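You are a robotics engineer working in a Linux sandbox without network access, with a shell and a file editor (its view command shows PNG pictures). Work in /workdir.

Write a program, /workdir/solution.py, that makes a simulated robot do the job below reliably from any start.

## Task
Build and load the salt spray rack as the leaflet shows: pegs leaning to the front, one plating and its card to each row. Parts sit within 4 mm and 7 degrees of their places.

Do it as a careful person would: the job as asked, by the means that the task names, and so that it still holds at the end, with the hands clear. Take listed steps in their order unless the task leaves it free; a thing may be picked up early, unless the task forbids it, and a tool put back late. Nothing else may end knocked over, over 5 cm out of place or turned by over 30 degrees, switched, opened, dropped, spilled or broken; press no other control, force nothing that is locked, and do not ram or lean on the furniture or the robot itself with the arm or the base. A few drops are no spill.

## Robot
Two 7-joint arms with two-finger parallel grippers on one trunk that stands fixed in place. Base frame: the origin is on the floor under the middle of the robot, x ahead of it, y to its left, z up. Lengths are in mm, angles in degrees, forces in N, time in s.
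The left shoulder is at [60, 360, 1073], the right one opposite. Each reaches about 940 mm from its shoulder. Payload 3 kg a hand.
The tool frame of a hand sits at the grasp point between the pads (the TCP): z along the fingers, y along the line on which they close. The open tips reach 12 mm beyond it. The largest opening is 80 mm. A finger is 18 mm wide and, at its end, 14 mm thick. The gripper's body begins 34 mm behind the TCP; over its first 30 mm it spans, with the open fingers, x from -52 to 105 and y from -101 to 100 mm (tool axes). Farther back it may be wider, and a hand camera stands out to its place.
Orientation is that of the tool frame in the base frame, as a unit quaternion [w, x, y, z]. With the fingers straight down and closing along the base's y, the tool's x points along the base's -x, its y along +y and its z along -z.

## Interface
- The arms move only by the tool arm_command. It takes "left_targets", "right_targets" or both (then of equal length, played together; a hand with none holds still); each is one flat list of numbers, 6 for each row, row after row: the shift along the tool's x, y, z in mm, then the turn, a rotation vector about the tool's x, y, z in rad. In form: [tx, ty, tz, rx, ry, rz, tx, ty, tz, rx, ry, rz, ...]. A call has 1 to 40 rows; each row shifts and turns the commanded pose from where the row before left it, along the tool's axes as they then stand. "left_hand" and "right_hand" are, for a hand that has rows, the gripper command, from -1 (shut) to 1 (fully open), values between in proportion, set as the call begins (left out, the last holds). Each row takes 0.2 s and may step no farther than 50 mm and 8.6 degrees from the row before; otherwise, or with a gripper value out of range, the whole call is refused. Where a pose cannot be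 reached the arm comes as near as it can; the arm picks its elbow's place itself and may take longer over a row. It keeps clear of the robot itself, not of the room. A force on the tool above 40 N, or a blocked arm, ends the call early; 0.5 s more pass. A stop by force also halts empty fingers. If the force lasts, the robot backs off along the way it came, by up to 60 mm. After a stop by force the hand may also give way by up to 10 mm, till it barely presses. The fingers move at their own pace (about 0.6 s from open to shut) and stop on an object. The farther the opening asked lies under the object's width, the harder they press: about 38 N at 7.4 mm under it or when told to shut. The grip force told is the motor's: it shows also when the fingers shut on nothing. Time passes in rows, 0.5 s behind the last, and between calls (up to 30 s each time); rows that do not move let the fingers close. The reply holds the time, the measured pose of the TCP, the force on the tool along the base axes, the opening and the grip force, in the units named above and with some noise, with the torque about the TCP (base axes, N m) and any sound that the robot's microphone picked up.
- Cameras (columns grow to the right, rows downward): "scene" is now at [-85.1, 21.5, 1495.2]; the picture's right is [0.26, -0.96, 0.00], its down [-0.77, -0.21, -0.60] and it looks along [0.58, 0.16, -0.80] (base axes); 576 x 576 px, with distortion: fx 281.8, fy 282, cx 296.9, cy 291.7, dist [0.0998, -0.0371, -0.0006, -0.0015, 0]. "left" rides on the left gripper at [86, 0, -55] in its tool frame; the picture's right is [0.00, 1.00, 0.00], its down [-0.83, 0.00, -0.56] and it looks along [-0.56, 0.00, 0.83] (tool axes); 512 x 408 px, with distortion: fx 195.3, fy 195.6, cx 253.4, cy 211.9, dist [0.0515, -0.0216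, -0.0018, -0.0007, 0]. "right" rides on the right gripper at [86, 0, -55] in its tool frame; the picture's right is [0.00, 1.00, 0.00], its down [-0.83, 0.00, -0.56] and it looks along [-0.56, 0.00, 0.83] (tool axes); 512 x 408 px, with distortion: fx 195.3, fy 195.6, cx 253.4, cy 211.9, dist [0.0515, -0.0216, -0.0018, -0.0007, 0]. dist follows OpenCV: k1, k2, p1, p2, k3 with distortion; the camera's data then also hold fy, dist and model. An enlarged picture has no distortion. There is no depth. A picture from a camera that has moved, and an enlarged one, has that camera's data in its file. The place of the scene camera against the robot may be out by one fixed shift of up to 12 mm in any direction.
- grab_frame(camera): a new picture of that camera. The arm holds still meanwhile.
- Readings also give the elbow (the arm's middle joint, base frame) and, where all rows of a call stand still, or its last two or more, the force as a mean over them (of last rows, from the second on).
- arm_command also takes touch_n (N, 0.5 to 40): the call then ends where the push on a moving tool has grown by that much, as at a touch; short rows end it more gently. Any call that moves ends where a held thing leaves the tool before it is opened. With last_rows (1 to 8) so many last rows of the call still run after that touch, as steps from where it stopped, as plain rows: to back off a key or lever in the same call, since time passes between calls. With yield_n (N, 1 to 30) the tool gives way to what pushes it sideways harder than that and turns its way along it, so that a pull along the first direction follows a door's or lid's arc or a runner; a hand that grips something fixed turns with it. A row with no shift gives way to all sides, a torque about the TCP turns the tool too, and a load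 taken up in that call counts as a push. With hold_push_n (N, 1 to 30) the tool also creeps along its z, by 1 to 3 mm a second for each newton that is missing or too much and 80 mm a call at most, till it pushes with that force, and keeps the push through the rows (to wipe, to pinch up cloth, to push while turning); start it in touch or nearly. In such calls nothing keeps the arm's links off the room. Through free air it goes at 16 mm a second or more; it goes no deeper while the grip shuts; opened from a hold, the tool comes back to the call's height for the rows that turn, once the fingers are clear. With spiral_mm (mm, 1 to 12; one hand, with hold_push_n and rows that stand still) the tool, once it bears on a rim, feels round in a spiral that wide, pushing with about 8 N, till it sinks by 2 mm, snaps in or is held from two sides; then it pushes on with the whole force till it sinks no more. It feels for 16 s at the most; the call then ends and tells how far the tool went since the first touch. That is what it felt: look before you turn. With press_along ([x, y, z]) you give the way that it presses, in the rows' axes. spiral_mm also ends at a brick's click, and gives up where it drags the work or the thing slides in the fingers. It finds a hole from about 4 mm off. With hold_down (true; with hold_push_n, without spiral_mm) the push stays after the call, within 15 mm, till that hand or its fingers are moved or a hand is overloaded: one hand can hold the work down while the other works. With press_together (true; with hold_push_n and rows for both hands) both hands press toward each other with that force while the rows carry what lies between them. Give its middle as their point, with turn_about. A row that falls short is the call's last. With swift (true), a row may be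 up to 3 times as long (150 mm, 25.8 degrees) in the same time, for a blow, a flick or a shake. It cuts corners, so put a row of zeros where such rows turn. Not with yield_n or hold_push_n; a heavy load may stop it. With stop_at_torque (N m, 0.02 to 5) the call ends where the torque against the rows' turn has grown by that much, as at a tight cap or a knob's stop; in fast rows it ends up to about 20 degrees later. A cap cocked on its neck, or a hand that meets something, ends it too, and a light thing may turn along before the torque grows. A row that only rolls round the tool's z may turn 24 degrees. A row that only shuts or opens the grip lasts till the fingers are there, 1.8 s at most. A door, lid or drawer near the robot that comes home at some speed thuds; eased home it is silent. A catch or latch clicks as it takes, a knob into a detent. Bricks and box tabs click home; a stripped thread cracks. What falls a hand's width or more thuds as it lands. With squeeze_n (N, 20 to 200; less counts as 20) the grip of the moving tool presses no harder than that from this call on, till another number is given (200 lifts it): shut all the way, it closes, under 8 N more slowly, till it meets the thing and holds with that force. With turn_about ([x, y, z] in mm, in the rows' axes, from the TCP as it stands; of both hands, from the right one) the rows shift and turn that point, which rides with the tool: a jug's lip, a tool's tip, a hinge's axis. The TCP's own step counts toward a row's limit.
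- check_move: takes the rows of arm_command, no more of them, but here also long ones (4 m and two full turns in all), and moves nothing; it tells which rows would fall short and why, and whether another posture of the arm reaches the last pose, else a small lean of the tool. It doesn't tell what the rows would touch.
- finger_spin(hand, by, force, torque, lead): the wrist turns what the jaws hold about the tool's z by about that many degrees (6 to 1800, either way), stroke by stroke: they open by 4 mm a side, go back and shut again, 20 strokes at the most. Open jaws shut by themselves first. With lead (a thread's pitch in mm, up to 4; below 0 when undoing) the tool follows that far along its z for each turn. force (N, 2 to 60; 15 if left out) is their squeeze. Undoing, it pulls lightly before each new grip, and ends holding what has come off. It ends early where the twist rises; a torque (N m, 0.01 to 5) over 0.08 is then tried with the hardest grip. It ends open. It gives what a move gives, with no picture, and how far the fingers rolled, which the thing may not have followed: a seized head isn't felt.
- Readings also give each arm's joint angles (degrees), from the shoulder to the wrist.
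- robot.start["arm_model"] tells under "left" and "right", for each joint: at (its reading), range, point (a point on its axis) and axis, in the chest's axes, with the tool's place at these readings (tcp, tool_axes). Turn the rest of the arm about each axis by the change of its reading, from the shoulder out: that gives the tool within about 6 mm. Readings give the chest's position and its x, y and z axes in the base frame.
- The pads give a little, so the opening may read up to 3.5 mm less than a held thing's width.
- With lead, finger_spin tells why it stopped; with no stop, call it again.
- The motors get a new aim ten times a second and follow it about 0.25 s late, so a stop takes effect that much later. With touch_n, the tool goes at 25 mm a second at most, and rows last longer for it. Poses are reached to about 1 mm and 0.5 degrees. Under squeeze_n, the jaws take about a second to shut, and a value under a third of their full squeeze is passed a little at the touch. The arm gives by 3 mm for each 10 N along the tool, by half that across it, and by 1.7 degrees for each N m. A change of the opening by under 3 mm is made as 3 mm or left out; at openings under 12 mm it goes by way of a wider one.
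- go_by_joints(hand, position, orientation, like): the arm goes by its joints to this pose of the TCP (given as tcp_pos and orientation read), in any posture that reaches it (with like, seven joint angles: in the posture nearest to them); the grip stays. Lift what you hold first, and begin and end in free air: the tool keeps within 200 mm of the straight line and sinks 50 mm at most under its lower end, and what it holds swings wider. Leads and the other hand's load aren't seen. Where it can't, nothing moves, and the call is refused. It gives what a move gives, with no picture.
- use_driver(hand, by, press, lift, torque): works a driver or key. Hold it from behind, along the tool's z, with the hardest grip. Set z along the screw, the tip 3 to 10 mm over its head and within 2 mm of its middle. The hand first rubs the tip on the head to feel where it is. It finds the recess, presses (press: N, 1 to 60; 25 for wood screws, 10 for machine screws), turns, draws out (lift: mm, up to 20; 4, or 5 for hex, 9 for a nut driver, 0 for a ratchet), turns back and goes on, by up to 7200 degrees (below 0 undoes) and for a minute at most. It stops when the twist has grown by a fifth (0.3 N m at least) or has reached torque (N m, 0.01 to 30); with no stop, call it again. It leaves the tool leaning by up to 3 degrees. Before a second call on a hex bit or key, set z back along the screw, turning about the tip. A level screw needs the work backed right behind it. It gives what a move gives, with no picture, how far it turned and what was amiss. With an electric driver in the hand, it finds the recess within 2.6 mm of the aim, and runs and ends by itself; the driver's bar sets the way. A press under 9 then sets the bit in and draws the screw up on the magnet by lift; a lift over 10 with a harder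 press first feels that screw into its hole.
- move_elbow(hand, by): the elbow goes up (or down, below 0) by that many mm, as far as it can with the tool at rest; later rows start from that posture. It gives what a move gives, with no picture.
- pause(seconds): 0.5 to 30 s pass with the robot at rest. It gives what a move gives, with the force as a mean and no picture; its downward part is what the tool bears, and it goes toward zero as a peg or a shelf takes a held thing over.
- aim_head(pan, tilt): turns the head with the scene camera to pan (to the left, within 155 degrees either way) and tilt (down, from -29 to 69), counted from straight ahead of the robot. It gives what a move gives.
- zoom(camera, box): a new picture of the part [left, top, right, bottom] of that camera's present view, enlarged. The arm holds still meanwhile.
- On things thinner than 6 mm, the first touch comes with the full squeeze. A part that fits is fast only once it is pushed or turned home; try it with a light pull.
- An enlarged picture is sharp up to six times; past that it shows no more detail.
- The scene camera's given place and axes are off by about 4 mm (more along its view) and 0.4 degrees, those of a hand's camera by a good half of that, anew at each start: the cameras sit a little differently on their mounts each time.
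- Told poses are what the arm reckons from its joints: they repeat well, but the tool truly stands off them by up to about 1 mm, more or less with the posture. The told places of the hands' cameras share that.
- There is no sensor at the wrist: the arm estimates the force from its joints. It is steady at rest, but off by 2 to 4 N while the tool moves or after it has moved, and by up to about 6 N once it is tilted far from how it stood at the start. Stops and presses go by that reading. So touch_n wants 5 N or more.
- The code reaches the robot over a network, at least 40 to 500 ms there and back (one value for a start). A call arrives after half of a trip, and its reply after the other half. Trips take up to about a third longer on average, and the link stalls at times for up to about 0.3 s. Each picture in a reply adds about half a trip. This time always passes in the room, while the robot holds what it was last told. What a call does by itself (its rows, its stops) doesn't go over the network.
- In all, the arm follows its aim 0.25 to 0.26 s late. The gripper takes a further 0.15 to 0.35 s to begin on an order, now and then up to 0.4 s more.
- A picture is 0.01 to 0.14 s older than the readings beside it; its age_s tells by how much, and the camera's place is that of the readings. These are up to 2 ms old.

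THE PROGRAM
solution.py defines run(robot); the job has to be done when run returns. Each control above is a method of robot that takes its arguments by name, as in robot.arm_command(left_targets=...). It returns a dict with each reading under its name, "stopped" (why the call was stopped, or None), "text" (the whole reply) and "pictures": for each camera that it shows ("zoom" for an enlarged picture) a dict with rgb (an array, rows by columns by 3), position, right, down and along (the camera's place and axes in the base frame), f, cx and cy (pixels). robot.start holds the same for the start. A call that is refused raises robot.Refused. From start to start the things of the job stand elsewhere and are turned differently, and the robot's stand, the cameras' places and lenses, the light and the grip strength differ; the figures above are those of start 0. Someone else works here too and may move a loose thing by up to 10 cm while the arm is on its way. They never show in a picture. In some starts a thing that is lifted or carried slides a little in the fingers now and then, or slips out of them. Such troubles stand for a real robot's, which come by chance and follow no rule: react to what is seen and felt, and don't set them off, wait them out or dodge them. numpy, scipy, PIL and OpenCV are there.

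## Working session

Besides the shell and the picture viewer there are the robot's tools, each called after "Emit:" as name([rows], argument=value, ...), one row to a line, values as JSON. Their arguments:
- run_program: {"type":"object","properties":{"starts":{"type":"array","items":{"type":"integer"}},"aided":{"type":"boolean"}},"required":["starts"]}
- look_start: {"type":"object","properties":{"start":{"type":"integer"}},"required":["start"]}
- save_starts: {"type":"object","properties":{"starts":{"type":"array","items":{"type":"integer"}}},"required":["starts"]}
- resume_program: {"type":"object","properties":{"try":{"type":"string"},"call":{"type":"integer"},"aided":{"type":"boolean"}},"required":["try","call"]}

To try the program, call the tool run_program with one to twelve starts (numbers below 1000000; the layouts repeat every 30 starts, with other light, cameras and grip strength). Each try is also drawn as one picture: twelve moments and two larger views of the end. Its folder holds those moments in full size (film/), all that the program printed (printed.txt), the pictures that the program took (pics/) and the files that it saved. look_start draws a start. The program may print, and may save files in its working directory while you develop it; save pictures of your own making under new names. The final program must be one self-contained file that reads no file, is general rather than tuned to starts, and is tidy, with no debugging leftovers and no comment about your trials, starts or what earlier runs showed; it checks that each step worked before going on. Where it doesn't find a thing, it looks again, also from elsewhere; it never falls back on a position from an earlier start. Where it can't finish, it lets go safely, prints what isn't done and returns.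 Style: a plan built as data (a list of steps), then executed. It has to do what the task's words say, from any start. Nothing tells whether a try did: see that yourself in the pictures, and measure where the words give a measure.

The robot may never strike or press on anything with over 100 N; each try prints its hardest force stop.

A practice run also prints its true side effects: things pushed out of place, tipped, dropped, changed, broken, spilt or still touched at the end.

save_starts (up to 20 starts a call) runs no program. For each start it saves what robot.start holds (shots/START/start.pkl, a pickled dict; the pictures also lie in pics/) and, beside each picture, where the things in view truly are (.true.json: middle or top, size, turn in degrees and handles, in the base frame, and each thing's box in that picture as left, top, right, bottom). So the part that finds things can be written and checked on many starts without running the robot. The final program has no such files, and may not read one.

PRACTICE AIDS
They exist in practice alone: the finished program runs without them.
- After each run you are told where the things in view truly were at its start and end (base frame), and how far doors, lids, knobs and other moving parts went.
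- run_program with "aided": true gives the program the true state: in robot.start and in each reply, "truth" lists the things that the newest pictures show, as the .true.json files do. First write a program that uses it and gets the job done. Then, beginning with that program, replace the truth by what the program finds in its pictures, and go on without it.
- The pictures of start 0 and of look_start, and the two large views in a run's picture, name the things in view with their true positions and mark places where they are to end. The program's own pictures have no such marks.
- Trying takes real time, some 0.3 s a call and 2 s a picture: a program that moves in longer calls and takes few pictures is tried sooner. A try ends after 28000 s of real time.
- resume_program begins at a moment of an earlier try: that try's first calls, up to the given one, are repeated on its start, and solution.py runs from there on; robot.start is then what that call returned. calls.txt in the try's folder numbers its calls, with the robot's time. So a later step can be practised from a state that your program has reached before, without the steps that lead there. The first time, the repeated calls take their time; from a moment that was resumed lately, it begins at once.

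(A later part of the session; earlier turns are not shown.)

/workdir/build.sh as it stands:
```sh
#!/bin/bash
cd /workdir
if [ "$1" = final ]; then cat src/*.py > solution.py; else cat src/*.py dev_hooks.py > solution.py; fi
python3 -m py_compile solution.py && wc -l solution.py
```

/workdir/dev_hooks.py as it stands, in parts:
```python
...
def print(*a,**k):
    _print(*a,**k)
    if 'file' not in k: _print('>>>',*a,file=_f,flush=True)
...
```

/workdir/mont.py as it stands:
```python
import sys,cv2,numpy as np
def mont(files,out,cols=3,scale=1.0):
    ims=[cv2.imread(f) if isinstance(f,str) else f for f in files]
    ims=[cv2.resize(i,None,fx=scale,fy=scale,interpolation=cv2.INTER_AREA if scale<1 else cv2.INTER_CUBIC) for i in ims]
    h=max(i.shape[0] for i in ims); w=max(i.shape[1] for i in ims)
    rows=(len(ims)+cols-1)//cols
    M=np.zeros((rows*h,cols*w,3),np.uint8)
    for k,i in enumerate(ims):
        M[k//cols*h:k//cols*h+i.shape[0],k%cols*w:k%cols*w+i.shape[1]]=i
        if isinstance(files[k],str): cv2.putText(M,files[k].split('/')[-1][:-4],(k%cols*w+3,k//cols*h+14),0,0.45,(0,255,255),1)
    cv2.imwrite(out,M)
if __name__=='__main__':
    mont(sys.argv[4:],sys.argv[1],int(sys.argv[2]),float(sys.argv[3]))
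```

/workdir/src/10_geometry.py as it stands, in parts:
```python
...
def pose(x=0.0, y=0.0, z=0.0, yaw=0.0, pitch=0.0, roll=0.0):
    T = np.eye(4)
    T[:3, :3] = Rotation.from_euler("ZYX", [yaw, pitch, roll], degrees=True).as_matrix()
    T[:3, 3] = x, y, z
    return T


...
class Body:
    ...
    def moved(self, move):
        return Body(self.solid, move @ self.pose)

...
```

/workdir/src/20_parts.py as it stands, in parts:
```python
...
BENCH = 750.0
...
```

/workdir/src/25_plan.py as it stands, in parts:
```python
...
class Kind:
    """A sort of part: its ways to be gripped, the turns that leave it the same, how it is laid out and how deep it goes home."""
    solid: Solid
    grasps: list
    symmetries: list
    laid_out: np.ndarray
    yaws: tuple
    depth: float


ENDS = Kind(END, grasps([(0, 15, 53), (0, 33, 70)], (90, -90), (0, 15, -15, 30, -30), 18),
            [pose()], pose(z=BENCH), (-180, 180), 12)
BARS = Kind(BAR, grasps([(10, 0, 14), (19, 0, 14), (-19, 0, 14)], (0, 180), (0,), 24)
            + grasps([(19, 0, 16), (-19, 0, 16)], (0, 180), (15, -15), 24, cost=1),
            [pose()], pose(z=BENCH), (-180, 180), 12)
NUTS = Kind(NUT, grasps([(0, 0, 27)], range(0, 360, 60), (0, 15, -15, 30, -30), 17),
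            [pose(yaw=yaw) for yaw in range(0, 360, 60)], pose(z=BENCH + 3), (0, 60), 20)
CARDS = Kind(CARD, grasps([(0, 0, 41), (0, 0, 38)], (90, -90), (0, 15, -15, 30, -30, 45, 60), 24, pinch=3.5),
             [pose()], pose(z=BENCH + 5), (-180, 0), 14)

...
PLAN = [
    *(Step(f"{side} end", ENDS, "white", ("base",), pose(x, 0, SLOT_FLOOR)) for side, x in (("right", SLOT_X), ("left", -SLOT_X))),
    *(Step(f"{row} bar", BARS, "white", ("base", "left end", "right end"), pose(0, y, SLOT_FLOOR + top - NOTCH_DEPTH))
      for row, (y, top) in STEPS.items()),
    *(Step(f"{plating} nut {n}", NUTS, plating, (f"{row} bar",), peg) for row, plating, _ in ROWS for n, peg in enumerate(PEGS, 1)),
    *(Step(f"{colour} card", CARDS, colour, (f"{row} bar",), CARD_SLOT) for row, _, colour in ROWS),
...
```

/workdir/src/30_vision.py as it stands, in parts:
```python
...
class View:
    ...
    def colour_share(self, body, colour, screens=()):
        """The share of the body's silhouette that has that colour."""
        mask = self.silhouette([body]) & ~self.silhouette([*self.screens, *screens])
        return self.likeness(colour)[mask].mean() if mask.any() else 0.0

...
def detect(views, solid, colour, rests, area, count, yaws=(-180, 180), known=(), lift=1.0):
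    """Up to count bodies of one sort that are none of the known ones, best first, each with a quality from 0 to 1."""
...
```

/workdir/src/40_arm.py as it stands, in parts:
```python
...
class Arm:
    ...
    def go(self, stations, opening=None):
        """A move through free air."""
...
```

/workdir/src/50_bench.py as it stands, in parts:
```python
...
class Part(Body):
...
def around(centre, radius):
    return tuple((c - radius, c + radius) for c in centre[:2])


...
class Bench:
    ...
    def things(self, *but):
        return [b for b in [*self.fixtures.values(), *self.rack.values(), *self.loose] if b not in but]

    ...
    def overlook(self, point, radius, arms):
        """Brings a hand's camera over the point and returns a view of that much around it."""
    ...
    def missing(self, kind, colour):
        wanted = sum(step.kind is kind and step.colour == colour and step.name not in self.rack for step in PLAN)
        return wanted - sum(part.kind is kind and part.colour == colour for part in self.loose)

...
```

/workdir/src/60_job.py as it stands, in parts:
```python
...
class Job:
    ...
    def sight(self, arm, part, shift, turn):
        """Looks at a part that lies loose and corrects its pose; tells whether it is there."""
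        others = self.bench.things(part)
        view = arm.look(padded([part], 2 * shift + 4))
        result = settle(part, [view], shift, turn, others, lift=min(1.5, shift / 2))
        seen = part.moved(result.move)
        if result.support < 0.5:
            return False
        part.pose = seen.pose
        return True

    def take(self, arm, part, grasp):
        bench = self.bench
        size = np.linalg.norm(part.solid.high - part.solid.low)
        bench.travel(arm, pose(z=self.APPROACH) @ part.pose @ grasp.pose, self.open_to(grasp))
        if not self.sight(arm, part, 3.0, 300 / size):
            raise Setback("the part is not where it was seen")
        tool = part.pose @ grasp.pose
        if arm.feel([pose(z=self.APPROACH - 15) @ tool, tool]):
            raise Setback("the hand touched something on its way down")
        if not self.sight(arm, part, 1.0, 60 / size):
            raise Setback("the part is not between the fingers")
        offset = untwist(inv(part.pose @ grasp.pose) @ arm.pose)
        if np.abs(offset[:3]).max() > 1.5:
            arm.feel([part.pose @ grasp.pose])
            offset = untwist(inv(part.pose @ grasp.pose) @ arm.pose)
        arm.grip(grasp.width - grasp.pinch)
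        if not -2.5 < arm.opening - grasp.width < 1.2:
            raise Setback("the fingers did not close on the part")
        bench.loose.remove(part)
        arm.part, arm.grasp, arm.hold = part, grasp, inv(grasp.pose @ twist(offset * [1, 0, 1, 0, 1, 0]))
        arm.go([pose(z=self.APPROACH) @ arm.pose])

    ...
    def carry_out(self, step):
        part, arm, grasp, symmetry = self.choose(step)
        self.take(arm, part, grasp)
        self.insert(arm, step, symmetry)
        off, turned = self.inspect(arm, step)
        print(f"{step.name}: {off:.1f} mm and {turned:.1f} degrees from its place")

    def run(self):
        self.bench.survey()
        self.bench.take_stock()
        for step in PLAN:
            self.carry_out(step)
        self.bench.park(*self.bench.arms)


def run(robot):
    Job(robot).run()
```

```bash
cd /workdir && python3 - <<'E'
import re
p='src/25_plan.py'; s=open(p).read()
s=s.replace('''    laid_out: np.ndarray
    yaws: tuple
    depth: float
''','''    laid_out: np.ndarray
    yaws: tuple
    depth: float
    rests: list
''')
s=s.replace('''[pose()], pose(z=BENCH), (-180, 180), 12)
BARS''','''[pose()], pose(z=BENCH), (-180, 180), 12, [pose(), pose(z=9, pitch=90), pose(z=9, pitch=-90)])
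BARS''')
s=s.replace('''[pose()], pose(z=BENCH), (-180, 180), 12)
NUTS''','''[pose()], pose(z=BENCH), (-180, 180), 12, [pose(), pose(z=12, roll=90), pose(z=12, roll=-90)])
NUTS''')
s=s.replace("(0, 60), 20)","(0, 60), 20, [pose(), pose(z=8.5, roll=90)])")
s=s.replace("(-180, 0), 14)","(-180, 0), 14, [pose(z=5), pose(z=2, roll=90)])")
open(p,'w').write(s)
p='src/50_bench.py'; s=open(p).read()
s+='''
    def review(self, spot, radius=150):
        """Looks round a spot where something went wrong, and finds again what has moved."""
        spot = np.r_[spot[:2], BENCH]
        view = self.overlook(spot, radius, self.arms)
        for step in PLAN:
            sort = step.kind, step.colour
            if self.missing(*sort) > 0:
                for quality, body in detect([view], step.kind.solid, step.colour, [pose(z=BENCH) @ r for r in step.kind.rests], around(spot, radius),
                                            self.missing(*sort), known=self.things(self.fixtures["top"]), lift=3):
                    if quality > 0.6:
                        self.loose.append(Part(body.solid, body.pose, *sort))
'''
open(p,'w').write(s)
p='src/60_job.py'; s=open(p).read()
s=s.replace('''        if not self.sight(arm, part, 3.0, 300 / size):
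            raise''','''        if not self.sight(arm, part, 3.0, 300 / size):
            bench.loose.remove(part)
            raise''')
s=s.replace('''        for step in PLAN:
            self.carry_out(step)
''','''        for step in PLAN:
            for attempt in range(3):
                try:
                    self.carry_out(step)
                    break
                except Setback as setback:
                    print(f"{step.name}: {setback}")
                    arm = min(self.bench.arms, key=lambda a: a.pose[2, 3])
                    if arm.part:
                        return
                    spot = arm.pose[:3, 3]
                    arm.go([pose(z=60) @ arm.pose])
                    self.bench.review(spot)
            else:
                return
''')
s=s.replace('''        if result.support < 0.5:
            return False
        part.pose = seen.pose''','''        print("colour", part.colour, round(float(view.colour_share(seen, part.colour, others)), 2), file=_f)
        if result.support < 0.5:
            return False
        part.pose = seen.pose''')
open(p,'w').write(s)
E
./build.sh
```

```text
1120 solution.py
```

Emit:
run_program(starts=[0,1,2,3])

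```text
start 0: the program ran to its end; ended at 624 s after 349 calls; force stops 0; side effects: sr card2 is still touched; picture: runs/012_start0/film.png
truly, at the start (base frame, mm): grey rack base middle [446.0, 163.0, 761.0], turned -86.0 degrees; stepped rack end middle [306.0, 242.0, 790.0], turned 5.0 degrees; stepped rack end middle [316.0, 68.0, 790.0], turned 6.0 degrees; peg bar middle [406.0, 355.0, 768.0], turned 1.0 degrees; silver test nut middle [382.0, -81.0, 768.0], turned -95.0 degrees; silver test nut middle [332.0, -77.0, 768.0], turned -95.0 degrees; silver test nut middle [324.0, -172.0, 768.0], turned -95.0 degrees; silver test nut middle [431.0, -85.0, 768.0], turned -95.0 degrees; blue lot card middle [599.0, -219.0, 775.0], turned -72.0 degrees; peg bar middle [471.0, 436.0, 768.0], turned 8.0 degrees; gold test nut middle [423.0, -181.0, 768.0], turned -95.0 degrees; gold test nut middle [374.0, -177.0, 768.0], turned -95.0 degrees; gold test nut middle [477.0, -137.0, 768.0], turned -95.0 degrees; gold test nut middle [427.0, -133.0, 768.0], turned -95.0 degrees; red lot card middle [568.0, -124.0, 775.0], turned -72.0 degrees; peg bar middle [372.0, 521.0, 768.0], turned 0.0 degrees
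truly, at the end (base frame, mm): grey rack base middle [446.0, 163.0, 761.0], turned -86.0 degrees; stepped rack end middle [439.0, 268.0, 800.0], turned -86.0 degrees; stepped rack end middle [453.0, 58.0, 800.0], turned -86.0 degrees; peg bar middle [497.0, 167.0, 846.0], turned -86.0 degrees; silver test nut middle [392.0, 159.0, 819.0], turned -86.0 degrees; silver test nut middle [390.0, 198.0, 818.0], turned -86.0 degrees; silver test nut middle [396.0, 122.0, 819.0], turned -86.0 degrees; silver test nut middle [387.0, 236.0, 818.0], turned -87.0 degrees; blue lot card middle [597.0, -221.0, 775.0], turned -73.0 degrees; peg bar middle [397.0, 160.0, 806.0], turned -86.0 degrees; gold test nut middle [444.0, 126.0, 838.0], turned -86.0 degrees; gold test nut middle [442.0, 164.0, 838.0], turned -146.0 degrees; gold test nut middle [437.0, 240.0, 838.0], turned -86.0 degrees; gold test nut middle [440.0, 202.0, 839.0], turned -86.0 degrees; red lot card middle [568.0, -124.0, 775.0], turned -73.0 degrees; peg bar middle [446.0, 164.0, 826.0], turned -86.0 degrees
right end: 0.4 mm and 0.3 degrees from its place
left end: 0.4 mm and 0.0 degrees from its place
front bar: 0.9 mm and 0.2 degrees from its place
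middle bar: 1.2 mm and 0.2 degrees from its place
back bar: the part slipped out of the fingers
back bar: 1.1 mm and 0.2 degrees from its place
black nut 1: the part slipped out of the fingers
black nut 1: 1.8 mm and 0.6 degrees from its place
black nut 2: 1.3 mm and 0.2 degrees from its place
black nut 3: the part slipped out of the fingers
black nut 3: 1.5 mm and 0.3 degrees from its place
black nut 4: 1.4 mm and 0.5 degrees from its place
gold nut 1: 1.6 mm and 0.9 degrees from its place
gold nut 2: 1.6 mm and 0.2 degrees from its place
gold nut 3: the part slipped out of the fingers
gold nut 3: 1.7 mm and 0.3 degrees from its place
gold nut 4: 0.9 mm and 0.4 degrees from its place
silver nut 1: the part is not where it was seen
silver nut 1: 0.8 mm and 0.9 degrees from its place
silver nut 2: 1.1 mm and 1.0 degrees from its place
silver nut 3: 0.7 mm and 0.5 degrees from its place
silver nut 4: 0.3 mm and 0.7 degrees from its place
green card: the part does not go home
real 755 s

start 1: the program ran to its end; ended at 197 s after 110 calls; force stops 0; side effects: none; picture: runs/012_start1/film.png
truly, at the start (base frame, mm): grey rack base middle [599.0, 284.0, 761.0], turned -85.0 degrees; stepped rack end middle [465.0, 341.0, 790.0], turned 5.0 degrees; stepped rack end middle [463.0, 166.0, 790.0], turned -4.0 degrees; peg bar middle [559.0, 471.0, 768.0], turned -1.0 degrees; silver test nut middle [536.0, -17.0, 768.0], turned -93.0 degrees; silver test nut middle [486.0, -15.0, 768.0], turned -93.0 degrees; silver test nut middle [481.0, -111.0, 768.0], turned -93.0 degrees; silver test nut middle [586.0, -20.0, 768.0], turned -93.0 degrees; blue lot card middle [759.0, -116.0, 775.0], turned -106.0 degrees; peg bar middle [612.0,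 521.0, 768.0], turned 4.0 degrees; gold test nut middle [581.0, -116.0, 768.0], turned -93.0 degrees; gold test nut middle [531.0, -113.0, 768.0], turned -93.0 degrees; gold test nut middle [633.0, -70.0, 768.0], turned -93.0 degrees; gold test nut middle [583.0, -68.0, 768.0], turned -93.0 degrees; red lot card middle [786.0, -20.0, 775.0], turned -106.0 degrees; peg bar middle [553.0, 613.0, 768.0], turned -4.0 degrees
truly, at the end (base frame, mm): grey rack base middle [599.0, 284.0, 761.0], turned -85.0 degrees; stepped rack end middle [591.0, 389.0, 800.0], turned -86.0 degrees; stepped rack end middle [607.0, 179.0, 800.0], turned -85.0 degrees; peg bar middle [559.0, 471.0, 768.0], turned -1.0 degrees; silver test nut middle [536.0, -17.0, 768.0], turned -93.0 degrees; silver test nut middle [486.0, -15.0, 768.0], turned -93.0 degrees; silver test nut middle [481.0, -111.0, 768.0], turned -93.0 degrees; silver test nut middle [586.0, -20.0, 768.0], turned -93.0 degrees; blue lot card middle [759.0, -116.0, 775.0], turned -106.0 degrees; peg bar middle [601.0, 261.0, 819.0], turned -86.0 degrees; gold test nut middle [581.0, -116.0, 768.0], turned -93.0 degrees; gold test nut middle [531.0, -113.0, 768.0], turned -93.0 degrees; gold test nut middle [633.0, -70.0, 768.0], turned -93.0 degrees; gold test nut middle [583.0, -68.0, 768.0], turned -93.0 degrees; red lot card middle [786.0, -20.0, 775.0], turned -106.0 degrees; peg bar middle [551.0, 259.0, 807.0], turned -86.0 degrees
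right end: the part is not where it was seen
right end: 0.9 mm and 0.2 degrees from its place
left end: the part is not where it was seen
left end: 1.3 mm and 0.2 degrees from its place
front bar: 1.9 mm and 0.5 degrees from its place
middle bar: 1.6 mm and 0.4 degrees from its place
back bar: no grasp has room and reach
back bar: no grasp has room and reach
back bar: no grasp has room and reach
real 270 s

start 2: the program ran to its end; ended at 543 s after 325 calls; force stops 0; side effects: sr card0 is still touched; picture: runs/012_start2/film.png
truly, at the start (base frame, mm): grey rack base middle [500.0, 180.0, 761.0], turned -89.0 degrees; stepped rack end middle [359.0, 280.0, 790.0], turned -7.0 degrees; stepped rack end middle [360.0, 98.0, 790.0], turned 8.0 degrees; peg bar middle [434.0, 422.0, 768.0], turned -1.0 degrees; silver test nut middle [436.0, -49.0, 768.0], turned -91.0 degrees; silver test nut middle [386.0, -48.0, 768.0], turned -91.0 degrees; silver test nut middle [385.0, -144.0, 768.0], turned -91.0 degrees; silver test nut middle [486.0, -50.0, 768.0], turned -91.0 degrees; blue lot card middle [685.0, -165.0, 775.0], turned -71.0 degrees; peg bar middle [577.0, 473.0, 768.0], turned -2.0 degrees; gold test nut middle [485.0, -146.0, 768.0], turned -91.0 degrees; gold test nut middle [435.0, -145.0, 768.0], turned -91.0 degrees; gold test nut middle [535.0, -99.0, 768.0], turned -91.0 degrees; gold test nut middle [485.0, -98.0, 768.0], turned -91.0 degrees; red lot card middle [652.0, -70.0, 775.0], turned -71.0 degrees; peg bar middle [576.0, 557.0, 768.0], turned -171.0 degrees
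truly, at the end (base frame, mm): grey rack base middle [500.0, 180.0, 761.0], turned -89.0 degrees; stepped rack end middle [498.0, 285.0, 800.0], turned -89.0 degrees; stepped rack end middle [502.0, 75.0, 800.0], turned -89.0 degrees; peg bar middle [450.0, 180.0, 806.0], turned -89.0 degrees; silver test nut middle [444.0, 256.0, 818.0], turned -89.0 degrees; silver test nut middle [446.0, 180.0, 818.0], turned -89.0 degrees; silver test nut middle [447.0, 143.0, 818.0], turned -89.0 degrees; silver test nut middle [445.0, 218.0, 818.0], turned -89.0 degrees; blue lot card middle [449.0, 102.0, 853.0], turned -88.0 degrees; peg bar middle [501.0, 181.0, 826.0], turned -89.0 degrees; gold test nut middle [497.0, 143.0, 838.0], turned -88.0 degrees; gold test nut middle [496.0, 182.0, 839.0], turned -89.0 degrees; gold test nut middle [494.0, 257.0, 838.0], turned -89.0 degrees; gold test nut middle [495.0, 219.0, 838.0], turned -88.0 degrees; red lot card middle [502.0, 104.0, 849.0], turned -89.0 degrees; peg bar middle [551.0, 182.0, 846.0], turned -89.0 degrees
right end: 0.2 mm and 0.2 degrees from its place
left end: 0.5 mm and 0.2 degrees from its place
front bar: 0.9 mm and 0.2 degrees from its place
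middle bar: 1.0 mm and 0.2 degrees from its place
back bar: 1.1 mm and 0.1 degrees from its place
black nut 1: 1.4 mm and 0.3 degrees from its place
black nut 2: 1.8 mm and 0.8 degrees from its place
black nut 3: 1.3 mm and 0.5 degrees from its place
black nut 4: 1.4 mm and 0.6 degrees from its place
gold nut 1: 1.3 mm and 0.3 degrees from its place
gold nut 2: 2.0 mm and 0.7 degrees from its place
gold nut 3: 1.1 mm and 0.2 degrees from its place
gold nut 4: 1.2 mm and 0.9 degrees from its place
silver nut 1: 0.9 mm and 0.3 degrees from its place
silver nut 2: 0.8 mm and 0.6 degrees from its place
silver nut 3: 0.8 mm and 0.6 degrees from its place
silver nut 4: 0.5 mm and 0.6 degrees from its place
green card: 0.4 mm and 0.2 degrees from its place
red card: 0.8 mm and 0.3 degrees from its place
blue card: the part does not go home
real 699 s

start 3: the program ran to its end; ended at 192 s after 128 calls; force stops 0; side effects: none; picture: runs/012_start3/film.png
truly, at the start (base frame, mm): grey rack base middle [548.0, 104.0, 761.0], turned -92.0 degrees; stepped rack end middle [396.0, 181.0, 790.0], turned -14.0 degrees; stepped rack end middle [407.0, 1.0, 790.0], turned 4.0 degrees; peg bar middle [504.0, 299.0, 768.0], turned -3.0 degrees; silver test nut middle [460.0, -156.0, 768.0], turned -89.0 degrees; silver test nut middle [410.0, -157.0, 768.0], turned -89.0 degrees; silver test nut middle [412.0, -253.0, 768.0], turned -89.0 degrees; silver test nut middle [510.0, -155.0, 768.0], turned -89.0 degrees; blue lot card middle [744.0, -289.0, 775.0], turned -94.0 degrees; peg bar middle [532.0, 372.0, 768.0], turned -3.0 degrees; gold test nut middle [512.0, -251.0, 768.0], turned -89.0 degrees; gold test nut middle [462.0, -252.0, 768.0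], turned -89.0 degrees; gold test nut middle [561.0, -202.0, 768.0], turned -89.0 degrees; gold test nut middle [511.0, -203.0, 768.0], turned -89.0 degrees; red lot card middle [751.0, -189.0, 775.0], turned -94.0 degrees; peg bar middle [513.0, 448.0, 768.0], turned -6.0 degrees
truly, at the end (base frame, mm): grey rack base middle [548.0, 104.0, 761.0], turned -92.0 degrees; stepped rack end middle [552.0, 210.0, 800.0], turned -92.0 degrees; stepped rack end middle [543.0, 0.0, 800.0], turned -93.0 degrees; peg bar middle [598.0, 101.0, 846.0], turned -93.0 degrees; silver test nut middle [460.0, -156.0, 768.0], turned -89.0 degrees; silver test nut middle [410.0, -157.0, 768.0], turned -89.0 degrees; silver test nut middle [412.0, -253.0, 768.0], turned -89.0 degrees; silver test nut middle [510.0, -155.0, 768.0], turned -89.0 degrees; blue lot card middle [744.0, -289.0, 775.0], turned -94.0 degrees; peg bar middle [498.0, 106.0, 806.0], turned -93.0 degrees; gold test nut middle [512.0, -251.0, 768.0], turned -89.0 degrees; gold test nut middle [462.0, -252.0, 768.0], turned -89.0 degrees; gold test nut middle [561.0, -202.0, 768.0], turned -89.0 degrees; gold test nut middle [511.0, -203.0, 768.0], turned -89.0 degrees; red lot card middle [751.0, -189.0, 775.0], turned -94.0 degrees; peg bar middle [548.0, 104.0, 826.0], turned -93.0 degrees
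right end: 0.6 mm and 0.3 degrees from its place
left end: 0.6 mm and 0.2 degrees from its place
front bar: 0.5 mm and 0.3 degrees from its place
middle bar: 0.8 mm and 0.3 degrees from its place
back bar: 1.4 mm and 0.2 degrees from its place
black nut 1: no grasp has room and reach
black nut 1: no grasp has room and reach
black nut 1: no grasp has room and reach
real 267 s
```

```bash
cd /workdir; grep -n -B3 -A8 "slipped\|not where" runs/012_start0/log.txt | cut -c1-230 | head -90; tail -32 runs/012_start0/log.txt | cut -c1-260
```

```text
120-208s l carry_out/take/feel 1 [388.2 354.  766.2] err [-0.6 -0.3 -1.2  0.2  0.   0.3] w 30.5 0.1 F [-1.1, -0.1, 2.6] q [0, 15, 0, 166, -4, -1, 5] 
121-209s l carry_out/take/grip 1 [388.3 354.5 766.1] err [-0.1  0.5  0.1  0.1 -0.1 -0. ] w 23.8 31.7 F [-1.0, 0.0, 8.3] q [-1, 15, 0, 166, -4, -1, 5] 
122-210s l carry_out/take/go 3 [388.4 353.5 829.8] err [-0.1 -1.   1.3 -0.6  0.3 -0.1] w 15.5 0.1 F [2.1, 1.1, -0.3] q [0, -2, 1, 169, -2, 13, 4] stopped in row 3 (left hand): the held thing left the tool; the commanded pose is no
123:>>> back bar: the part slipped out of the fingers
124-212s l run/run/go 3 [388.  353.5 890.2] err [ 0.4  0.  -0.4  0.  -0.1 -0. ] w 15.5 0.0 F [0.4, 0.2, -0.4] q [1, -17, 1, 169, 0, 28, 3] 
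125-214s l overlook/travel/go 5 [ 386.9  354.1 1014.2] err [-0.3 -0.4  0.5 -0.3  0.2  0. ] w 80.0 0.1 F [0.5, 1.8, -0.4] q [1, -36, 0, 162, 0, 55, 1] 
126-  detect bar white 1 ['0.86[406.4 354.3 752.3   0.9  -0.1  -0.1]'] 3.3s
127-220s l take/travel/go 6 [388.4 353.4 831.3] err [-1.  -0.7  0.   0.1 -0.  -0. ] w 31.5 0.1 F [-0.8, -0.4, -0.1] q [1, -2, 0, 169, 1, 14, 1] 
128-  fit#38 sight bar [-0.  -0.3 -0.7 -0.   0.1 -0. ] sup 0.89 f 227
129-colour white 0.91
130-224s l carry_out/take/feel 15 [387.3 353.7 766. ] err [ 0.  -0.  -0.4  0.2 -0.1 -0.1] w 31.5 0.0 F [0.3, 1.0, 1.1] q [0, 15, 2, 166, 3, -1, -1] 
131-  fit#39 sight bar [ 1.1  0.1 -0.4  0.1 -0.2 -0. ] sup 0.92 f 184
--
152-colour black 0.98
153-252s l carry_out/take/grip 1 [482.  -91.  780.2] err [ 0.  -0.   0.2 -0.1  0.1  0.5] w 16.5 35.4 F [0.0, -0.6, 0.7] q [38, 38, 9, 111, -11, 32, -41] 
154-253s l carry_out/take/go 3 [481.8 -89.7 846.4] err [ 1.3 -0.3 -1.2 -0.1 -0.1 -0. ] w 7.2 0.0 F [0.2, 1.2, -1.5] q [36, 30, 11, 113, -9, 38, -42] stopped in row 3 (left hand): the held thing left the tool; the commanded pose is
155:>>> black nut 1: the part slipped out of the fingers
156-254s l run/run/go 3 [481.5 -89.8 906.3] err [-0.1 -0.3  0.1  0.   0.  -0. ] w 7.2 0.0 F [0.5, 0.5, -0.4] q [35, 24, 12, 112, -7, 44, -43] 
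157-256s l overlook/travel/go 4 [ 483.3  -88.  1015.3] err [-0.1  0.5 -0.6  0.2 -0.1  0.2] w 79.8 0.0 F [-0.5, 0.2, -0.4] q [34, 15, 14, 108, -4, 58, -41] 
158-  detect nut black 1 ['0.61[486.6 -97.7 748.6  67.5  -0.   -0. ]'] 0.9s
159-261s l take/travel/go 6 [487.3 -97.8 839.8] err [ 0.1  0.7  0.8  0.1  0.2 -0.5] w 24.5 0.0 F [-0.4, 0.8, 0.7] q [33, 33, 14, 110, -12, 39, -57] 
160-  fit#48 sight nut [-0.3  1.2  4.5  0.2 -0.   7.5] sup 0.93 f 980
161-colour black 0.78
162-265s l carry_out/take/feel 15 [486.3 -96.3 780.4] err [ 0.2 -0.  -0.3 -0.1 -0.1  0.2] w 24.5 0.0 F [1.1, 0.9, 0.2] q [36, 40, 11, 109, -13, 33, -50] 
163-  fit#49 sight nut [ 0.4  0.1  0.3  0.  -0.1 -0. ] sup 0.80 f 739
--
204-colour black 0.98
205-316s l carry_out/take/grip 1 [ 327.9 -125.8  781.8] err [ 0.   0.2 -0.1 -0.   0.   0. ] w 16.5 35.9 F [-0.2, 0.5, 0.3] q [40, 33, 20, 124, -24, 27, -17] 
206-318s l carry_out/take/go 3 [ 328.  -125.6  846.1] err [ 0.2  0.1  0.7 -0.2  0.   0. ] w 7.2 0.1 F [0.4, 0.6, -0.3] q [36, 24, 25, 126, -19, 33, -21] stopped in row 3 (left hand): the held thing left the tool; the commanded pos
207:>>> black nut 3: the part slipped out of the fingers
208-319s l run/run/go 3 [ 327.9 -125.5  906. ] err [ 0.1 -0.1  0.1 -0.   0.  -0. ] w 7.2 0.0 F [1.2, 0.7, -0.6] q [32, 17, 29, 126, -13, 40, -25] 
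209-321s l overlook/travel/go 4 [ 329.6 -123.9 1014.3] err [-0.1  0.6  0.4 -0.1 -0.2 -0.2] w 79.8 0.1 F [1.0, 0.7, -0.6] q [30, 5, 31, 122, -3, 54, -27] 
210-  detect nut black 1 ['0.65[ 321.7 -126.1  748.  -158.5    0.1   -0. ]'] 1.0s
211-326s l take/travel/go 6 [ 321.4 -125.2  840.1] err [ 0.9 -0.4 -0.1  0.4  0.1  0.1] w 24.0 0.0 F [1.0, -0.2, 0.2] q [35, 25, 26, 126, -20, 33, -23] 
212-  fit#66 sight nut [-0.2  0.8  4.6  0.2  0.  -8.1] sup 0.86 f 901
213-colour black 0.94
214-330s l carry_out/take/feel 15 [ 321.  -125.2  780.2] err [ 0.  -0.5 -0.5 -0.1  0.2 -0.1] w 24.0 0.1 F [-0.1, 1.7, 0.2] q [38, 33, 22, 124, -27, 28, -26] 
215-  fit#67 sight nut [-0.5  0.2  0.6  0.  -0.  -0.1] sup 0.79 f 672
--
296-colour gold 0.89
297-430s l carry_out/take/grip 1 [ 423.5 -181.6  781.6] err [ 0.   0.1 -0.4 -0.  -0.  -0. ] w 16.5 35.9 F [0.8, 0.4, 0.0] q [27, 48, 32, 100, -36, 42, -17] 
298-432s l carry_out/take/go 3 [ 423.5 -181.9  846.5] err [-0.3  0.   0.1 -0.  -0.  -0. ] w 7.2 0.1 F [0.4, 0.8, -0.4] q [24, 42, 35, 102, -32, 47, -19] stopped in row 3 (left hand): the held thing left the tool; the commanded pos
299:>>> gold nut 3: the part slipped out of the fingers
300-433s l run/run/go 3 [ 423.9 -182.3  906.3] err [-0.4  0.4  0.2 -0.  -0.  -0. ] w 7.2 0.0 F [0.7, -0.1, -1.0] q [22, 36, 39, 102, -28, 52, -22] 
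301-435s l overlook/travel/go 4 [ 424.4 -179.2 1014.4] err [ 0.9 -0.1  0.3  0.  -0.2  0.1] w 79.5 0.1 F [0.1, -0.9, -0.2] q [20, 26, 42, 99, -20, 62, -22] 
302-  detect nut gold 1 ['0.64[ 417.  -183.5  747.8   28.7   -0.     0. ]'] 0.3s
303-439s l take/travel/go 10 [ 374.7 -176.   845.6] err [ 0.2 -0.3 -0.7 -0.2  0.2 -0.3] w 24.2 0.0 F [-0.2, 0.5, 1.1] q [35, 34, 26, 110, -22, 41, 42] 
304-  fit#100 sight nut [-0.4 -1.6  0.9 -0.  -0.  -3.2] sup 0.95 f 902
305-colour gold 0.82
306-443s l carry_out/take/feel 13 [ 374.5 -177.7  780.6] err [-0.1 -0.3  0.2  0.1 -0.   0.4] w 24.2 0.2 F [0.1, 1.1, 1.0] q [36, 42, 24, 108, -28, 36, 42] 
307-  fit#101 sight nut [-0.1 -0.2  0.1 -0.   0.   0. ] sup 0.90 f 668
--
343-487s l take/travel/go 13 [384.  -80.7 845.4] err [-0.3 -0.2 -0.5  0.1  0.1  0. ] w 22.5 0.1 F [1.7, 2.2, 0.4] q [18, 31, 35, 116, -16, 53, 31] 
344-  fit#116 sight nut [0. 0. 0. 0. 0. 0.] sup 0.00 f 980
345-colour silver 0.0
346:>>> silver nut 1: the part is not where it was seen
347-489s l run/run/go 3 [384.2 -80.6 905.8] err [-0.   0.2 -0.4 -0.  -0.1 -0.1] w 22.5 0.1 F [-0.2, 1.8, -1.7] q [16, 24, 38, 116, -11, 59, 29] 
348-491s l overlook/travel/go 4 [371.6 -66.6 994.8] err [0.1 0.2 0.1 0.1 0.  0.2] w 79.8 0.0 F [1.0, 0.3, -0.5] q [12, 13, 43, 115, -6, 70, 14] 
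349-  detect nut silver 1 ['0.68[ 341.2 -111.5  748.9  -37.4    0.    -0.1]'] 0.7s
350-495s l take/travel/go 6 [434.  -83.8 844.5] err [-0.4  0.8  0.4 -0.3  0.   0. ] w 24.0 0.1 F [0.7, 0.9, -1.5] q [18, 36, 34, 108, -18, 57, 29] 
351-  fit#117 sight nut [-0.9 -1.1  0.8  0.   0.  -2.8] sup 0.93 f 979
352-colour silver 0.73
353-499s l carry_out/take/feel 14 [432.7 -86.1 780.7] err [-0.6 -0.5 -0.1  0.2 -0.4 -0.4] w 24.0 0.1 F [0.4, 0.6, 0.5] q [21, 43, 30, 106, -22, 52, 28] 
354-  fit#118 sight nut [-0.4 -0.3  0.2  0.  -0.   0.1] sup 0.98 f 665
584s l carry_out/insert/feel 13 [392.1 121.8 830.3] err [-0.3 -0.   0.2  0.1  0.3 -0.2] w 16.5 35.9 F [0.3, -0.3, 0.8] q [-91, -12, 129, 160, -16, 1, -31] 
586s l carry_out/insert/grip 1 [391.9 121.8 830.4] err [ 0.  -0.2 -0.1 -0.  -0.  -0. ] w 22.5 0.0 F [0.2, -0.4, 1.1] q [-91, -12, 129, 160, -16, 1, -31] 
587s l carry_out/insert/go 3 [379.8 121.2 878.7] err [ 0.1  0.8  0.2  0.3 -0.3 -0.1] w 22.5 0.0 F [0.3, -0.1, -1.7] q [-73, 12, 103, 158, -60, 22, -1] 
  fit#147 inspect bar [ 0.1  0.9 -0.2  0.1 -0.   0.1] sup 0.86 f 338
  fit#148 inspect nut [ 0.2 -0.2  0.3 -0.3  0.3  0.5] sup 0.90 f 338
>>> silver nut 4: 0.3 mm and 0.7 degrees from its place
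594s l park/travel/go 27 [ 329.1  699.  1131.7] err [ 1.3 -0.2 -1.7 -0.1 -0.5  0. ] w 22.5 0.1 F [-0.6, -0.3, -1.5] q [-146, 64, 121, 129, -51, 95, 32] 
599s r take/travel/go 18 [ 584.6 -169.7  860.5] err [-0.1  0.5  0.3  0.  -0.1  0.1] w 31.0 0.1 F [-0.2, -1.7, -1.0] q [35, 21, -15, 126, 10, 34, -2] 
  fit#149 sight card [-1.  -1.2  0.3 -0.  -0.   2.5] sup 1.00 f 980
colour green 0.95
603s r carry_out/take/feel 14 [ 584.2 -171.8  797.2] err [-0.3 -0.6 -1.2  0.  -0.1  0.1] w 31.0 0.0 F [-0.5, -1.9, 0.9] q [32, 29, -12, 125, 13, 27, -7] 
  fit#150 sight card [ 0.1 -0.1  0.3 -0.  -0.   0. ] sup 0.95 f 843
colour green 0.82
604s r carry_out/take/grip 1 [ 584.  -171.9  797.1] err [ 0.2 -0.   0.1 -0.   0.  -0. ] w 23.5 14.7 F [1.0, -1.2, -0.1] q [32, 29, -12, 125, 13, 27, -7] 
606s r carry_out/take/go 3 [ 584.  -171.9  861.4] err [ 0.   0.   0.7 -0.   0.1 -0. ] w 23.5 15.1 F [-0.1, 1.0, -1.9] q [34, 21, -14, 126, 9, 34, -4] 
609s r insert/travel/go 12 [500.7  89.1 958. ] err [ 0.8 -0.1  0.  -0.   0.4 -0.2] w 23.5 14.3 F [0.6, -0.9, -1.0] q [53, 21, -8, 107, 4, 52, 39] 
  fit#151 aim card [-1.1 -0.1 -2.1  0.2  2.2  0. ] sup 0.94 f 385
  fit#152 aim bar [ 0.   1.  -0.3  0.1 -0.  -0.1] sup 0.88 f 385
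612s r carry_out/insert/feel 10 [500.7  90.4 910.8] err [-0.4  0.3 -0.2 -0.  -0.4 -0.1] w 23.5 14.6 F [-1.4, -2.2, 0.7] q [54, 24, -8, 111, 2, 43, 41] 
  fit#153 aim card [ 0.1 -0.1  0.3  0.   6.2  0. ] sup 0.87 f 195
  fit#154 aim bar [ 0.3 -0.   0.3  0.1  0.  -0.1] sup 0.92 f 195
615s r carry_out/insert/feel 11 [500.7  90.8 903.4] err [ -2.3   0.7 -14.8   0.2   0.1  -0.1] w 23.5 14.8 F [-1.0, 0.6, -0.1] q [56, 24, -10, 114, -3, 36, 46] stopped in row 9 (right hand): the force on the tool changed by as much as was asked; the commanded p
616s r carry_out/insert/feel 2 [500.6  89.2 911.2] err [ 0.2 -1.   0.2  0.2  0.2 -0.1] w 23.5 14.9 F [-0.3, 0.4, -2.3] q [56, 23, -10, 114, -3, 37, 46] 
  fit#155 aim card [-1.2 -0.   0.5  0.   1.5 -0. ] sup 0.89 f 187
  fit#156 aim bar [-0.2 -0.4 -0.5  0.   0.   0.1] sup 0.92 f 187
619s r carry_out/insert/feel 10 [499.8  90.3 903.3] err [ -3.2   0.7 -14.9  -0.2  -0.2   0. ] w 23.5 14.8 F [-1.3, -1.1, 0.6] q [57, 24, -11, 116, -4, 34, 47] stopped in row 7 (right hand): the force on the tool changed by as much as was asked; the commanded p
620s r carry_out/insert/feel 2 [498.8  89.7 910.7] err [ 0.5  0.   0.2 -0.2 -0.3  0. ] w 23.5 14.6 F [-0.3, -0.7, -3.5] q [57, 23, -11, 116, -4, 34, 47] 
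  fit#157 aim card [-1.  -0.   0.7  0.  -0.   0. ] sup 0.84 f 192
  fit#158 aim bar [ 0.2  0.3 -0.4  0.   0.  -0.1] sup 0.90 f 192
623s r carry_out/insert/feel 10 [499.4  89.5 903.2] err [ -3.6  -0.5 -14.2  -0.1   0.3  -0.1] w 23.5 14.7 F [0.1, -1.5, 1.7] q [57, 24, -10, 116, -4, 34, 47] stopped in row 8 (right hand): the force on the tool changed by as much as was asked; the commanded po
624s r carry_out/insert/feel 2 [497.3  90.7 911.4] err [1.  0.8 0.1 0.3 0.2 0.3] w 23.5 15.0 F [1.1, -1.2, -3.9] q [57, 23, -11, 115, -5, 36, 48] 
>>> green card: the part does not go home
```

```bash
cd /workdir && tail -62 runs/012_start2/log.txt | cut -c1-240; grep -h check_move runs/012_start[13]/log.txt | cut -c1-300 | head -12
```

```text
  fit#141 sight card [ 0.1 -0.   0.1  0.   0.  -0.1] sup 1.00 f 981
colour green 0.0
468s l carry_out/take/grip 1 [ 668.9 -117.8  796.5] err [-0.2 -0.1  0.2  0.  -0.  -0. ] w 23.6 12.2 F [-0.9, 3.3, -2.8] q [-98, -75, 128, 82, -23, 27, -74] 
469s l carry_out/take/go 3 [ 668.6 -117.8  861.8] err [ 0.1 -0.1 -0.4  0.  -0.  -0. ] w 23.6 11.5 F [-1.3, 1.9, -3.3] q [-96, -68, 126, 87, -23, 28, -79] 
472s l insert/travel/go 12 [552.1 107.  956.6] err [-1.2 -0.7  0.   0.1  0.1 -0.4] w 23.6 11.4 F [-1.1, 2.4, -2.6] q [-68, -69, 91, 147, -39, -31, -75] 
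  fit#142 aim card [ 1.3 -0.  -0.8  0.1  0.  -0. ] sup 1.00 f 445
  fit#143 aim bar [-0.3 -1.8  0.5  0.   0.  -0.2] sup 0.85 f 445
476s l carry_out/insert/feel 11 [552.4 104.7 911.7] err [ 0.  -0.1 -0.1 -0.2  0.2  0.2] w 23.6 12.0 F [-1.2, 3.4, -1.6] q [-71, -72, 100, 147, -26, -33, -81] 
  fit#144 aim card [ 0.9 -0.  -0.6  0.   0.  -0. ] sup 1.00 f 269
  fit#145 aim bar [0.2 0.2 0.4 0.  0.1 0. ] sup 0.97 f 269
478s l carry_out/insert/feel 11 [553.  104.9 889.9] err [ 2.2 -0.1 -0.9  0.2 -0.1 -0.2] w 23.6 12.1 F [-0.9, 2.9, 6.0] q [-72, -73, 104, 146, -21, -33, -84] 
480s l carry_out/insert/grip 1 [553.1 105.1 890.1] err [ 0.2 -0.2 -0.  -0.1 -0.1  0.1] w 29.6 0.1 F [-0.2, 3.3, -1.7] q [-72, -73, 104, 146, -21, -33, -84] 
482s l carry_out/insert/go 3 [553.  105.4 936.8] err [-2.9 -0.4  1.5  0.2 -0.2 -0. ] w 29.6 0.0 F [-1.0, 3.0, -2.6] q [-70, -66, 97, 148, -27, -30, -86] 
  fit#146 inspect bar [-0.  -0.1  0.9  0.   0.1  0. ] sup 0.96 f 432
  fit#147 inspect card [ 0.1  0.2 -0.2 -0.2  0.1 -0.1] sup 1.00 f 432
>>> green card: 0.4 mm and 0.2 degrees from its place
485s l take/travel/go 12 [652.8 -71.  861.6] err [ 0.5  0.5 -1.2 -0.2  0.3 -0. ] w 29.6 0.0 F [-2.1, 2.8, -2.5] q [-88, -68, 119, 102, -19, 14, -81] 
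  fit#148 sight card [-1.7 -0.3  0.4  0.  -0.   3.5] sup 0.84 f 981
colour red 0.0
489s l carry_out/take/feel 14 [651.9 -70.2 795.9] err [ 0.  -0.4  0.2 -0.  -0.1 -0. ] w 29.6 0.0 F [-1.3, 2.1, -2.6] q [-91, -76, 122, 96, -16, 18, -76] 
  fit#149 sight card [-0.1  0.2  0.  -0.  -0.   0.1] sup 1.00 f 981
colour red 0.0
490s l carry_out/take/grip 1 [651.8 -70.5 795.7] err [-0.3  0.3 -0.1 -0.  -0.  -0. ] w 23.6 11.8 F [-1.5, 2.2, -2.5] q [-91, -76, 122, 96, -16, 18, -76] 
492s l carry_out/take/go 3 [652.  -70.3 861.1] err [ 0.5 -0.1  0.  -0.  -0.  -0. ] w 23.6 11.8 F [-0.8, 1.7, -3.2] q [-88, -68, 120, 100, -18, 19, -80] 
495s l insert/travel/go 12 [502.5 103.4 936.3] err [-0.2  0.   0.3 -0.   0.1  0.1] w 23.6 12.1 F [-0.5, 2.5, -1.5] q [-59, -66, 95, 155, -26, -28, -85] 
  fit#150 aim card [ 0.9 -0.  -0.3 -0.   0.   0. ] sup 1.00 f 444
  fit#151 aim bar [ 0.1 -0.2  0.5  0.   0.   0. ] sup 0.90 f 444
498s l carry_out/insert/feel 11 [502.7 103.1 891.7] err [ 0.7  0.1  0.1 -0.   0.1  0.1] w 23.6 11.9 F [-0.9, 2.2, -1.6] q [-62, -73, 102, 154, -21, -32, -81] 
  fit#152 aim card [ 0.6 -0.  -0.4  0.  -0.  -0. ] sup 1.00 f 271
  fit#153 aim bar [-0.2  0.3  0.8  0.   0.  -0.1] sup 0.91 f 271
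501s l carry_out/insert/feel 11 [501.8 103.8 869.8] err [ 1.6 -0.3 -1.3  0.1  0.3 -0. ] w 23.6 11.9 F [0.0, 2.7, 8.3] q [-63, -77, 106, 153, -18, -33, -79] 
503s l carry_out/insert/grip 1 [501.7 103.9 869.9] err [ 0.  -0.1 -0.1  0.1 -0.  -0.1] w 29.7 0.1 F [-1.2, 2.2, -0.9] q [-63, -77, 106, 153, -18, -33, -79] 
504s l carry_out/insert/go 3 [502.4 103.8 917.2] err [-2.  -0.   1.9 -0.1 -0.5 -0.1] w 29.7 0.0 F [-1.1, 2.4, -1.9] q [-61, -69, 98, 155, -25, -30, -82] 
  fit#154 inspect bar [-0.  -0.   0.6  0.   0.   0.1] sup 0.93 f 434
  fit#155 inspect card [ 0.1  0.4 -0.1 -0.3  0.1  0. ] sup 0.97 f 434
>>> red card: 0.8 mm and 0.3 degrees from its place
513s l park/travel/go 40 [ 329.6  699.6 1130.4] err [ 0.6 -0.  -0.4  0.  -0.4  0. ] w 29.7 0.0 F [0.2, 1.2, -0.5] q [-45, -22, -6, 133, -2, 69, -10] 
518s r take/travel/go 19 [ 692.4 -166.6  862.1] err [-2.  -1.2 -0.2 -0.3 -0.1  0.2] w 31.5 0.0 F [-0.8, -1.1, -0.2] q [21, 31, 0, 121, 22, -3, -19] 
  fit#156 sight card [-6.7  1.   0.1 -0.  -0.   1.7] sup 1.00 f 825
colour blue 0.9
523s r carry_out/take/feel 15 [ 684.  -165.3  797. ] err [-0.5 -0.4 -0.8  0.3 -0.1  0.3] w 31.5 0.1 F [-0.5, 0.1, -0.4] q [16, 40, 5, 120, 20, -10, -21] 
  fit#157 sight card [ 0.2 -0.1  0.3 -0.  -0.   0. ] sup 1.00 f 749
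colour blue 0.78
524s r carry_out/take/grip 1 [ 684.  -165.3  797. ] err [-0.  0.  0. -0.  0. -0.] w 23.6 12.0 F [-0.5, 0.1, -0.4] q [16, 40, 5, 120, 20, -10, -21] 
525s r carry_out/take/go 3 [ 683.8 -165.2  861.6] err [ 0.3  0.2  0.3 -0.   0.  -0. ] w 23.6 11.8 F [0.1, 1.4, -1.2] q [20, 30, 0, 123, 20, -4, -19] 
529s r insert/travel/go 15 [450.2 101.3 916.4] err [ 1.5 -0.8  0.1 -0.1 -0.1 -0.4] w 23.6 12.7 F [-1.2, 1.0, -1.0] q [102, 26, -51, 128, -16, 18, 71] 
  fit#158 aim card [-0.7 -0.1  0.2  0.1 -0.8 -0.1] sup 1.00 f 274
  fit#159 aim bar [-0.7  0.3 -0.2  0.1  0.   0.3] sup 0.88 f 274
532s r carry_out/insert/feel 10 [449.4 102.  872.4] err [ 0.3 -0.5 -0.7  0.1  0.3 -0.1] w 23.6 11.5 F [-0.3, 0.9, -0.3] q [97, 31, -45, 128, -13, 13, 70] 
  fit#160 aim card [ 1.5 -0.1 -0.5  0.1  4.  -0. ] sup 0.91 f 184
  fit#161 aim bar [-0.5 -0.4  0.  -0.   0.   0.2] sup 0.82 f 184
534s r carry_out/insert/feel 10 [451.9 102.7 863. ] err [ -8.1   0.4 -10.7   0.2  -0.1   0.1] w 23.6 12.1 F [-1.9, -0.1, -1.0] q [102, 36, -50, 128, -14, 9, 75] stopped in row 8 (right hand): the force on the tool changed by as much as was 
536s r carry_out/insert/feel 2 [450.2 102.4 872.6] err [ 0.7  0.1 -0.5  0.2 -0.1  0.1] w 23.6 11.6 F [-1.6, 0.4, -2.2] q [103, 35, -51, 129, -15, 10, 75] 
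  fit#162 aim card [-2.8 -0.1  0.8  0.1 -3.3 -0.1] sup 0.97 f 184
  fit#163 aim bar [-0.2  0.3 -0.2  0.   0.   0.1] sup 0.79 f 184
538s r carry_out/insert/feel 11 [448. 103. 863.] err [ -7.3   0.5 -12.4  -0.2  -0.2  -0.1] w 23.6 11.7 F [-1.6, 0.0, 0.3] q [98, 33, -46, 128, -13, 11, 72] stopped in row 8 (right hand): the force on the tool changed by as much as was asked
539s r carry_out/insert/feel 2 [447.7 101.5 871.9] err [ 0.1 -1.1 -0.4 -0.1  0.2 -0.2] w 23.6 11.7 F [0.2, -0.3, -0.4] q [98, 32, -46, 128, -14, 12, 71] 
  fit#164 aim card [ 0.1 -0.  -0.3  0.1  0.4 -0. ] sup 0.94 f 184
  fit#165 aim bar [-0.2  0.3  0.3  0.   0.   0. ] sup 0.85 f 184
542s r carry_out/insert/feel 10 [448.7 103.9 862.3] err [ -7.4   1.1 -11.2   0.1   0.2   0.3] w 23.6 11.7 F [-0.4, -0.4, 0.3] q [98, 33, -46, 128, -13, 11, 72] stopped in row 8 (right hand): the force on the tool changed by as much as was a
542s r carry_out/insert/feel 2 [447.5 102.3 872.6] err [ 0.1 -0.5 -0.9 -0.1  0.1 -0.1] w 23.6 12.0 F [-1.9, -0.7, -0.3] q [99, 32, -47, 128, -14, 12, 72] 
>>> blue card: the part does not go home
  check_move left left hand would fall short: row 1, 2, 3, 4 (row 1: joint 1 at its end (1 is at the shoulder); short by 71.0 mm and 5.0 degrees; another posture of the arm reaches the last pose)
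  check_move left left hand would fall short: row 2, 3, 4, 5 (row 2: joint 1 at its end (1 is at the shoulder); short by 72.0 mm and 12.0 degrees; another posture of the arm reaches the last pose)
  check_move left left hand would fall short: row 2, 3, 4, 5 (row 2: joint 1 at its end (1 is at the shoulder); short by 105.0 mm and 5.0 degrees; another posture of the arm reaches the last pose)
  check_move left left hand would fall short: row 2, 3, 4, 5 (row 2: joint 1 at its end (1 is at the shoulder); short by 104.0 mm and 4.0 degrees; another posture of the arm reaches the last pose)
  check_move left left hand would fall short: row 1, 2, 3 (row 1: joint 1, 2 at its end (1 is at the shoulder); short by 26.0 mm and 1.0 degrees; another posture of the arm reaches the last pose)
  check_move left left hand would fall short: row 2, 3, 4, 5 (row 2: joint 1 at its end (1 is at the shoulder); short by 87.0 mm and 16.0 degrees; another posture of the arm reaches the last pose)
  check_move left left hand would fall short: row 2, 3, 4, 5 (row 2: joint 1 at its end (1 is at the shoulder); short by 71.0 mm and 19.0 degrees; another posture of the arm reaches the last pose)
  check_move left left hand would fall short: row 2, 3, 4, 5 (row 2: joint 1 at its end (1 is at the shoulder); short by 72.0 mm and 12.0 degrees; another posture of the arm reaches the last pose)
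  check_move left left hand would fall short: row 2, 3, 4, 5 (row 2: joint 1 at its end (1 is at the shoulder); short by 96.0 mm and 4.0 degrees; another posture of the arm reaches the last pose)
  check_move left left hand would fall short: row 2, 3, 4, 5 (row 2: joint 1 at its end (1 is at the shoulder); short by 132.0 mm and 0.0 degrees; another posture of the arm reaches the last pose)
  check_move left left hand would fall short: row 2, 3, 4, 5 (row 2: joint 1 at its end (1 is at the shoulder); short by 96.0 mm and 14.0 degrees; another posture of the arm reaches the last pose)
  check_move left left hand would fall short: row 2, 3, 4, 5 (row 2: joint 1 at its end (1 is at the shoulder); short by 129.0 mm and 0.0 degrees; another posture of the arm reaches the last pose)
```

```bash
cd /workdir && python3 mont.py /tmp/m.png 3 0.9 runs/012_start0/f151.jpg runs/012_start0/f153.jpg runs/012_start0/f157.jpg runs/012_start2/f142.jpg runs/012_start2/f144.jpg runs/012_start2/f147.jpg runs/012_start2/f158.jpg runs/012_start2/f160.jpg runs/012_start2/f164.jpg
```

```text
(no output)
```

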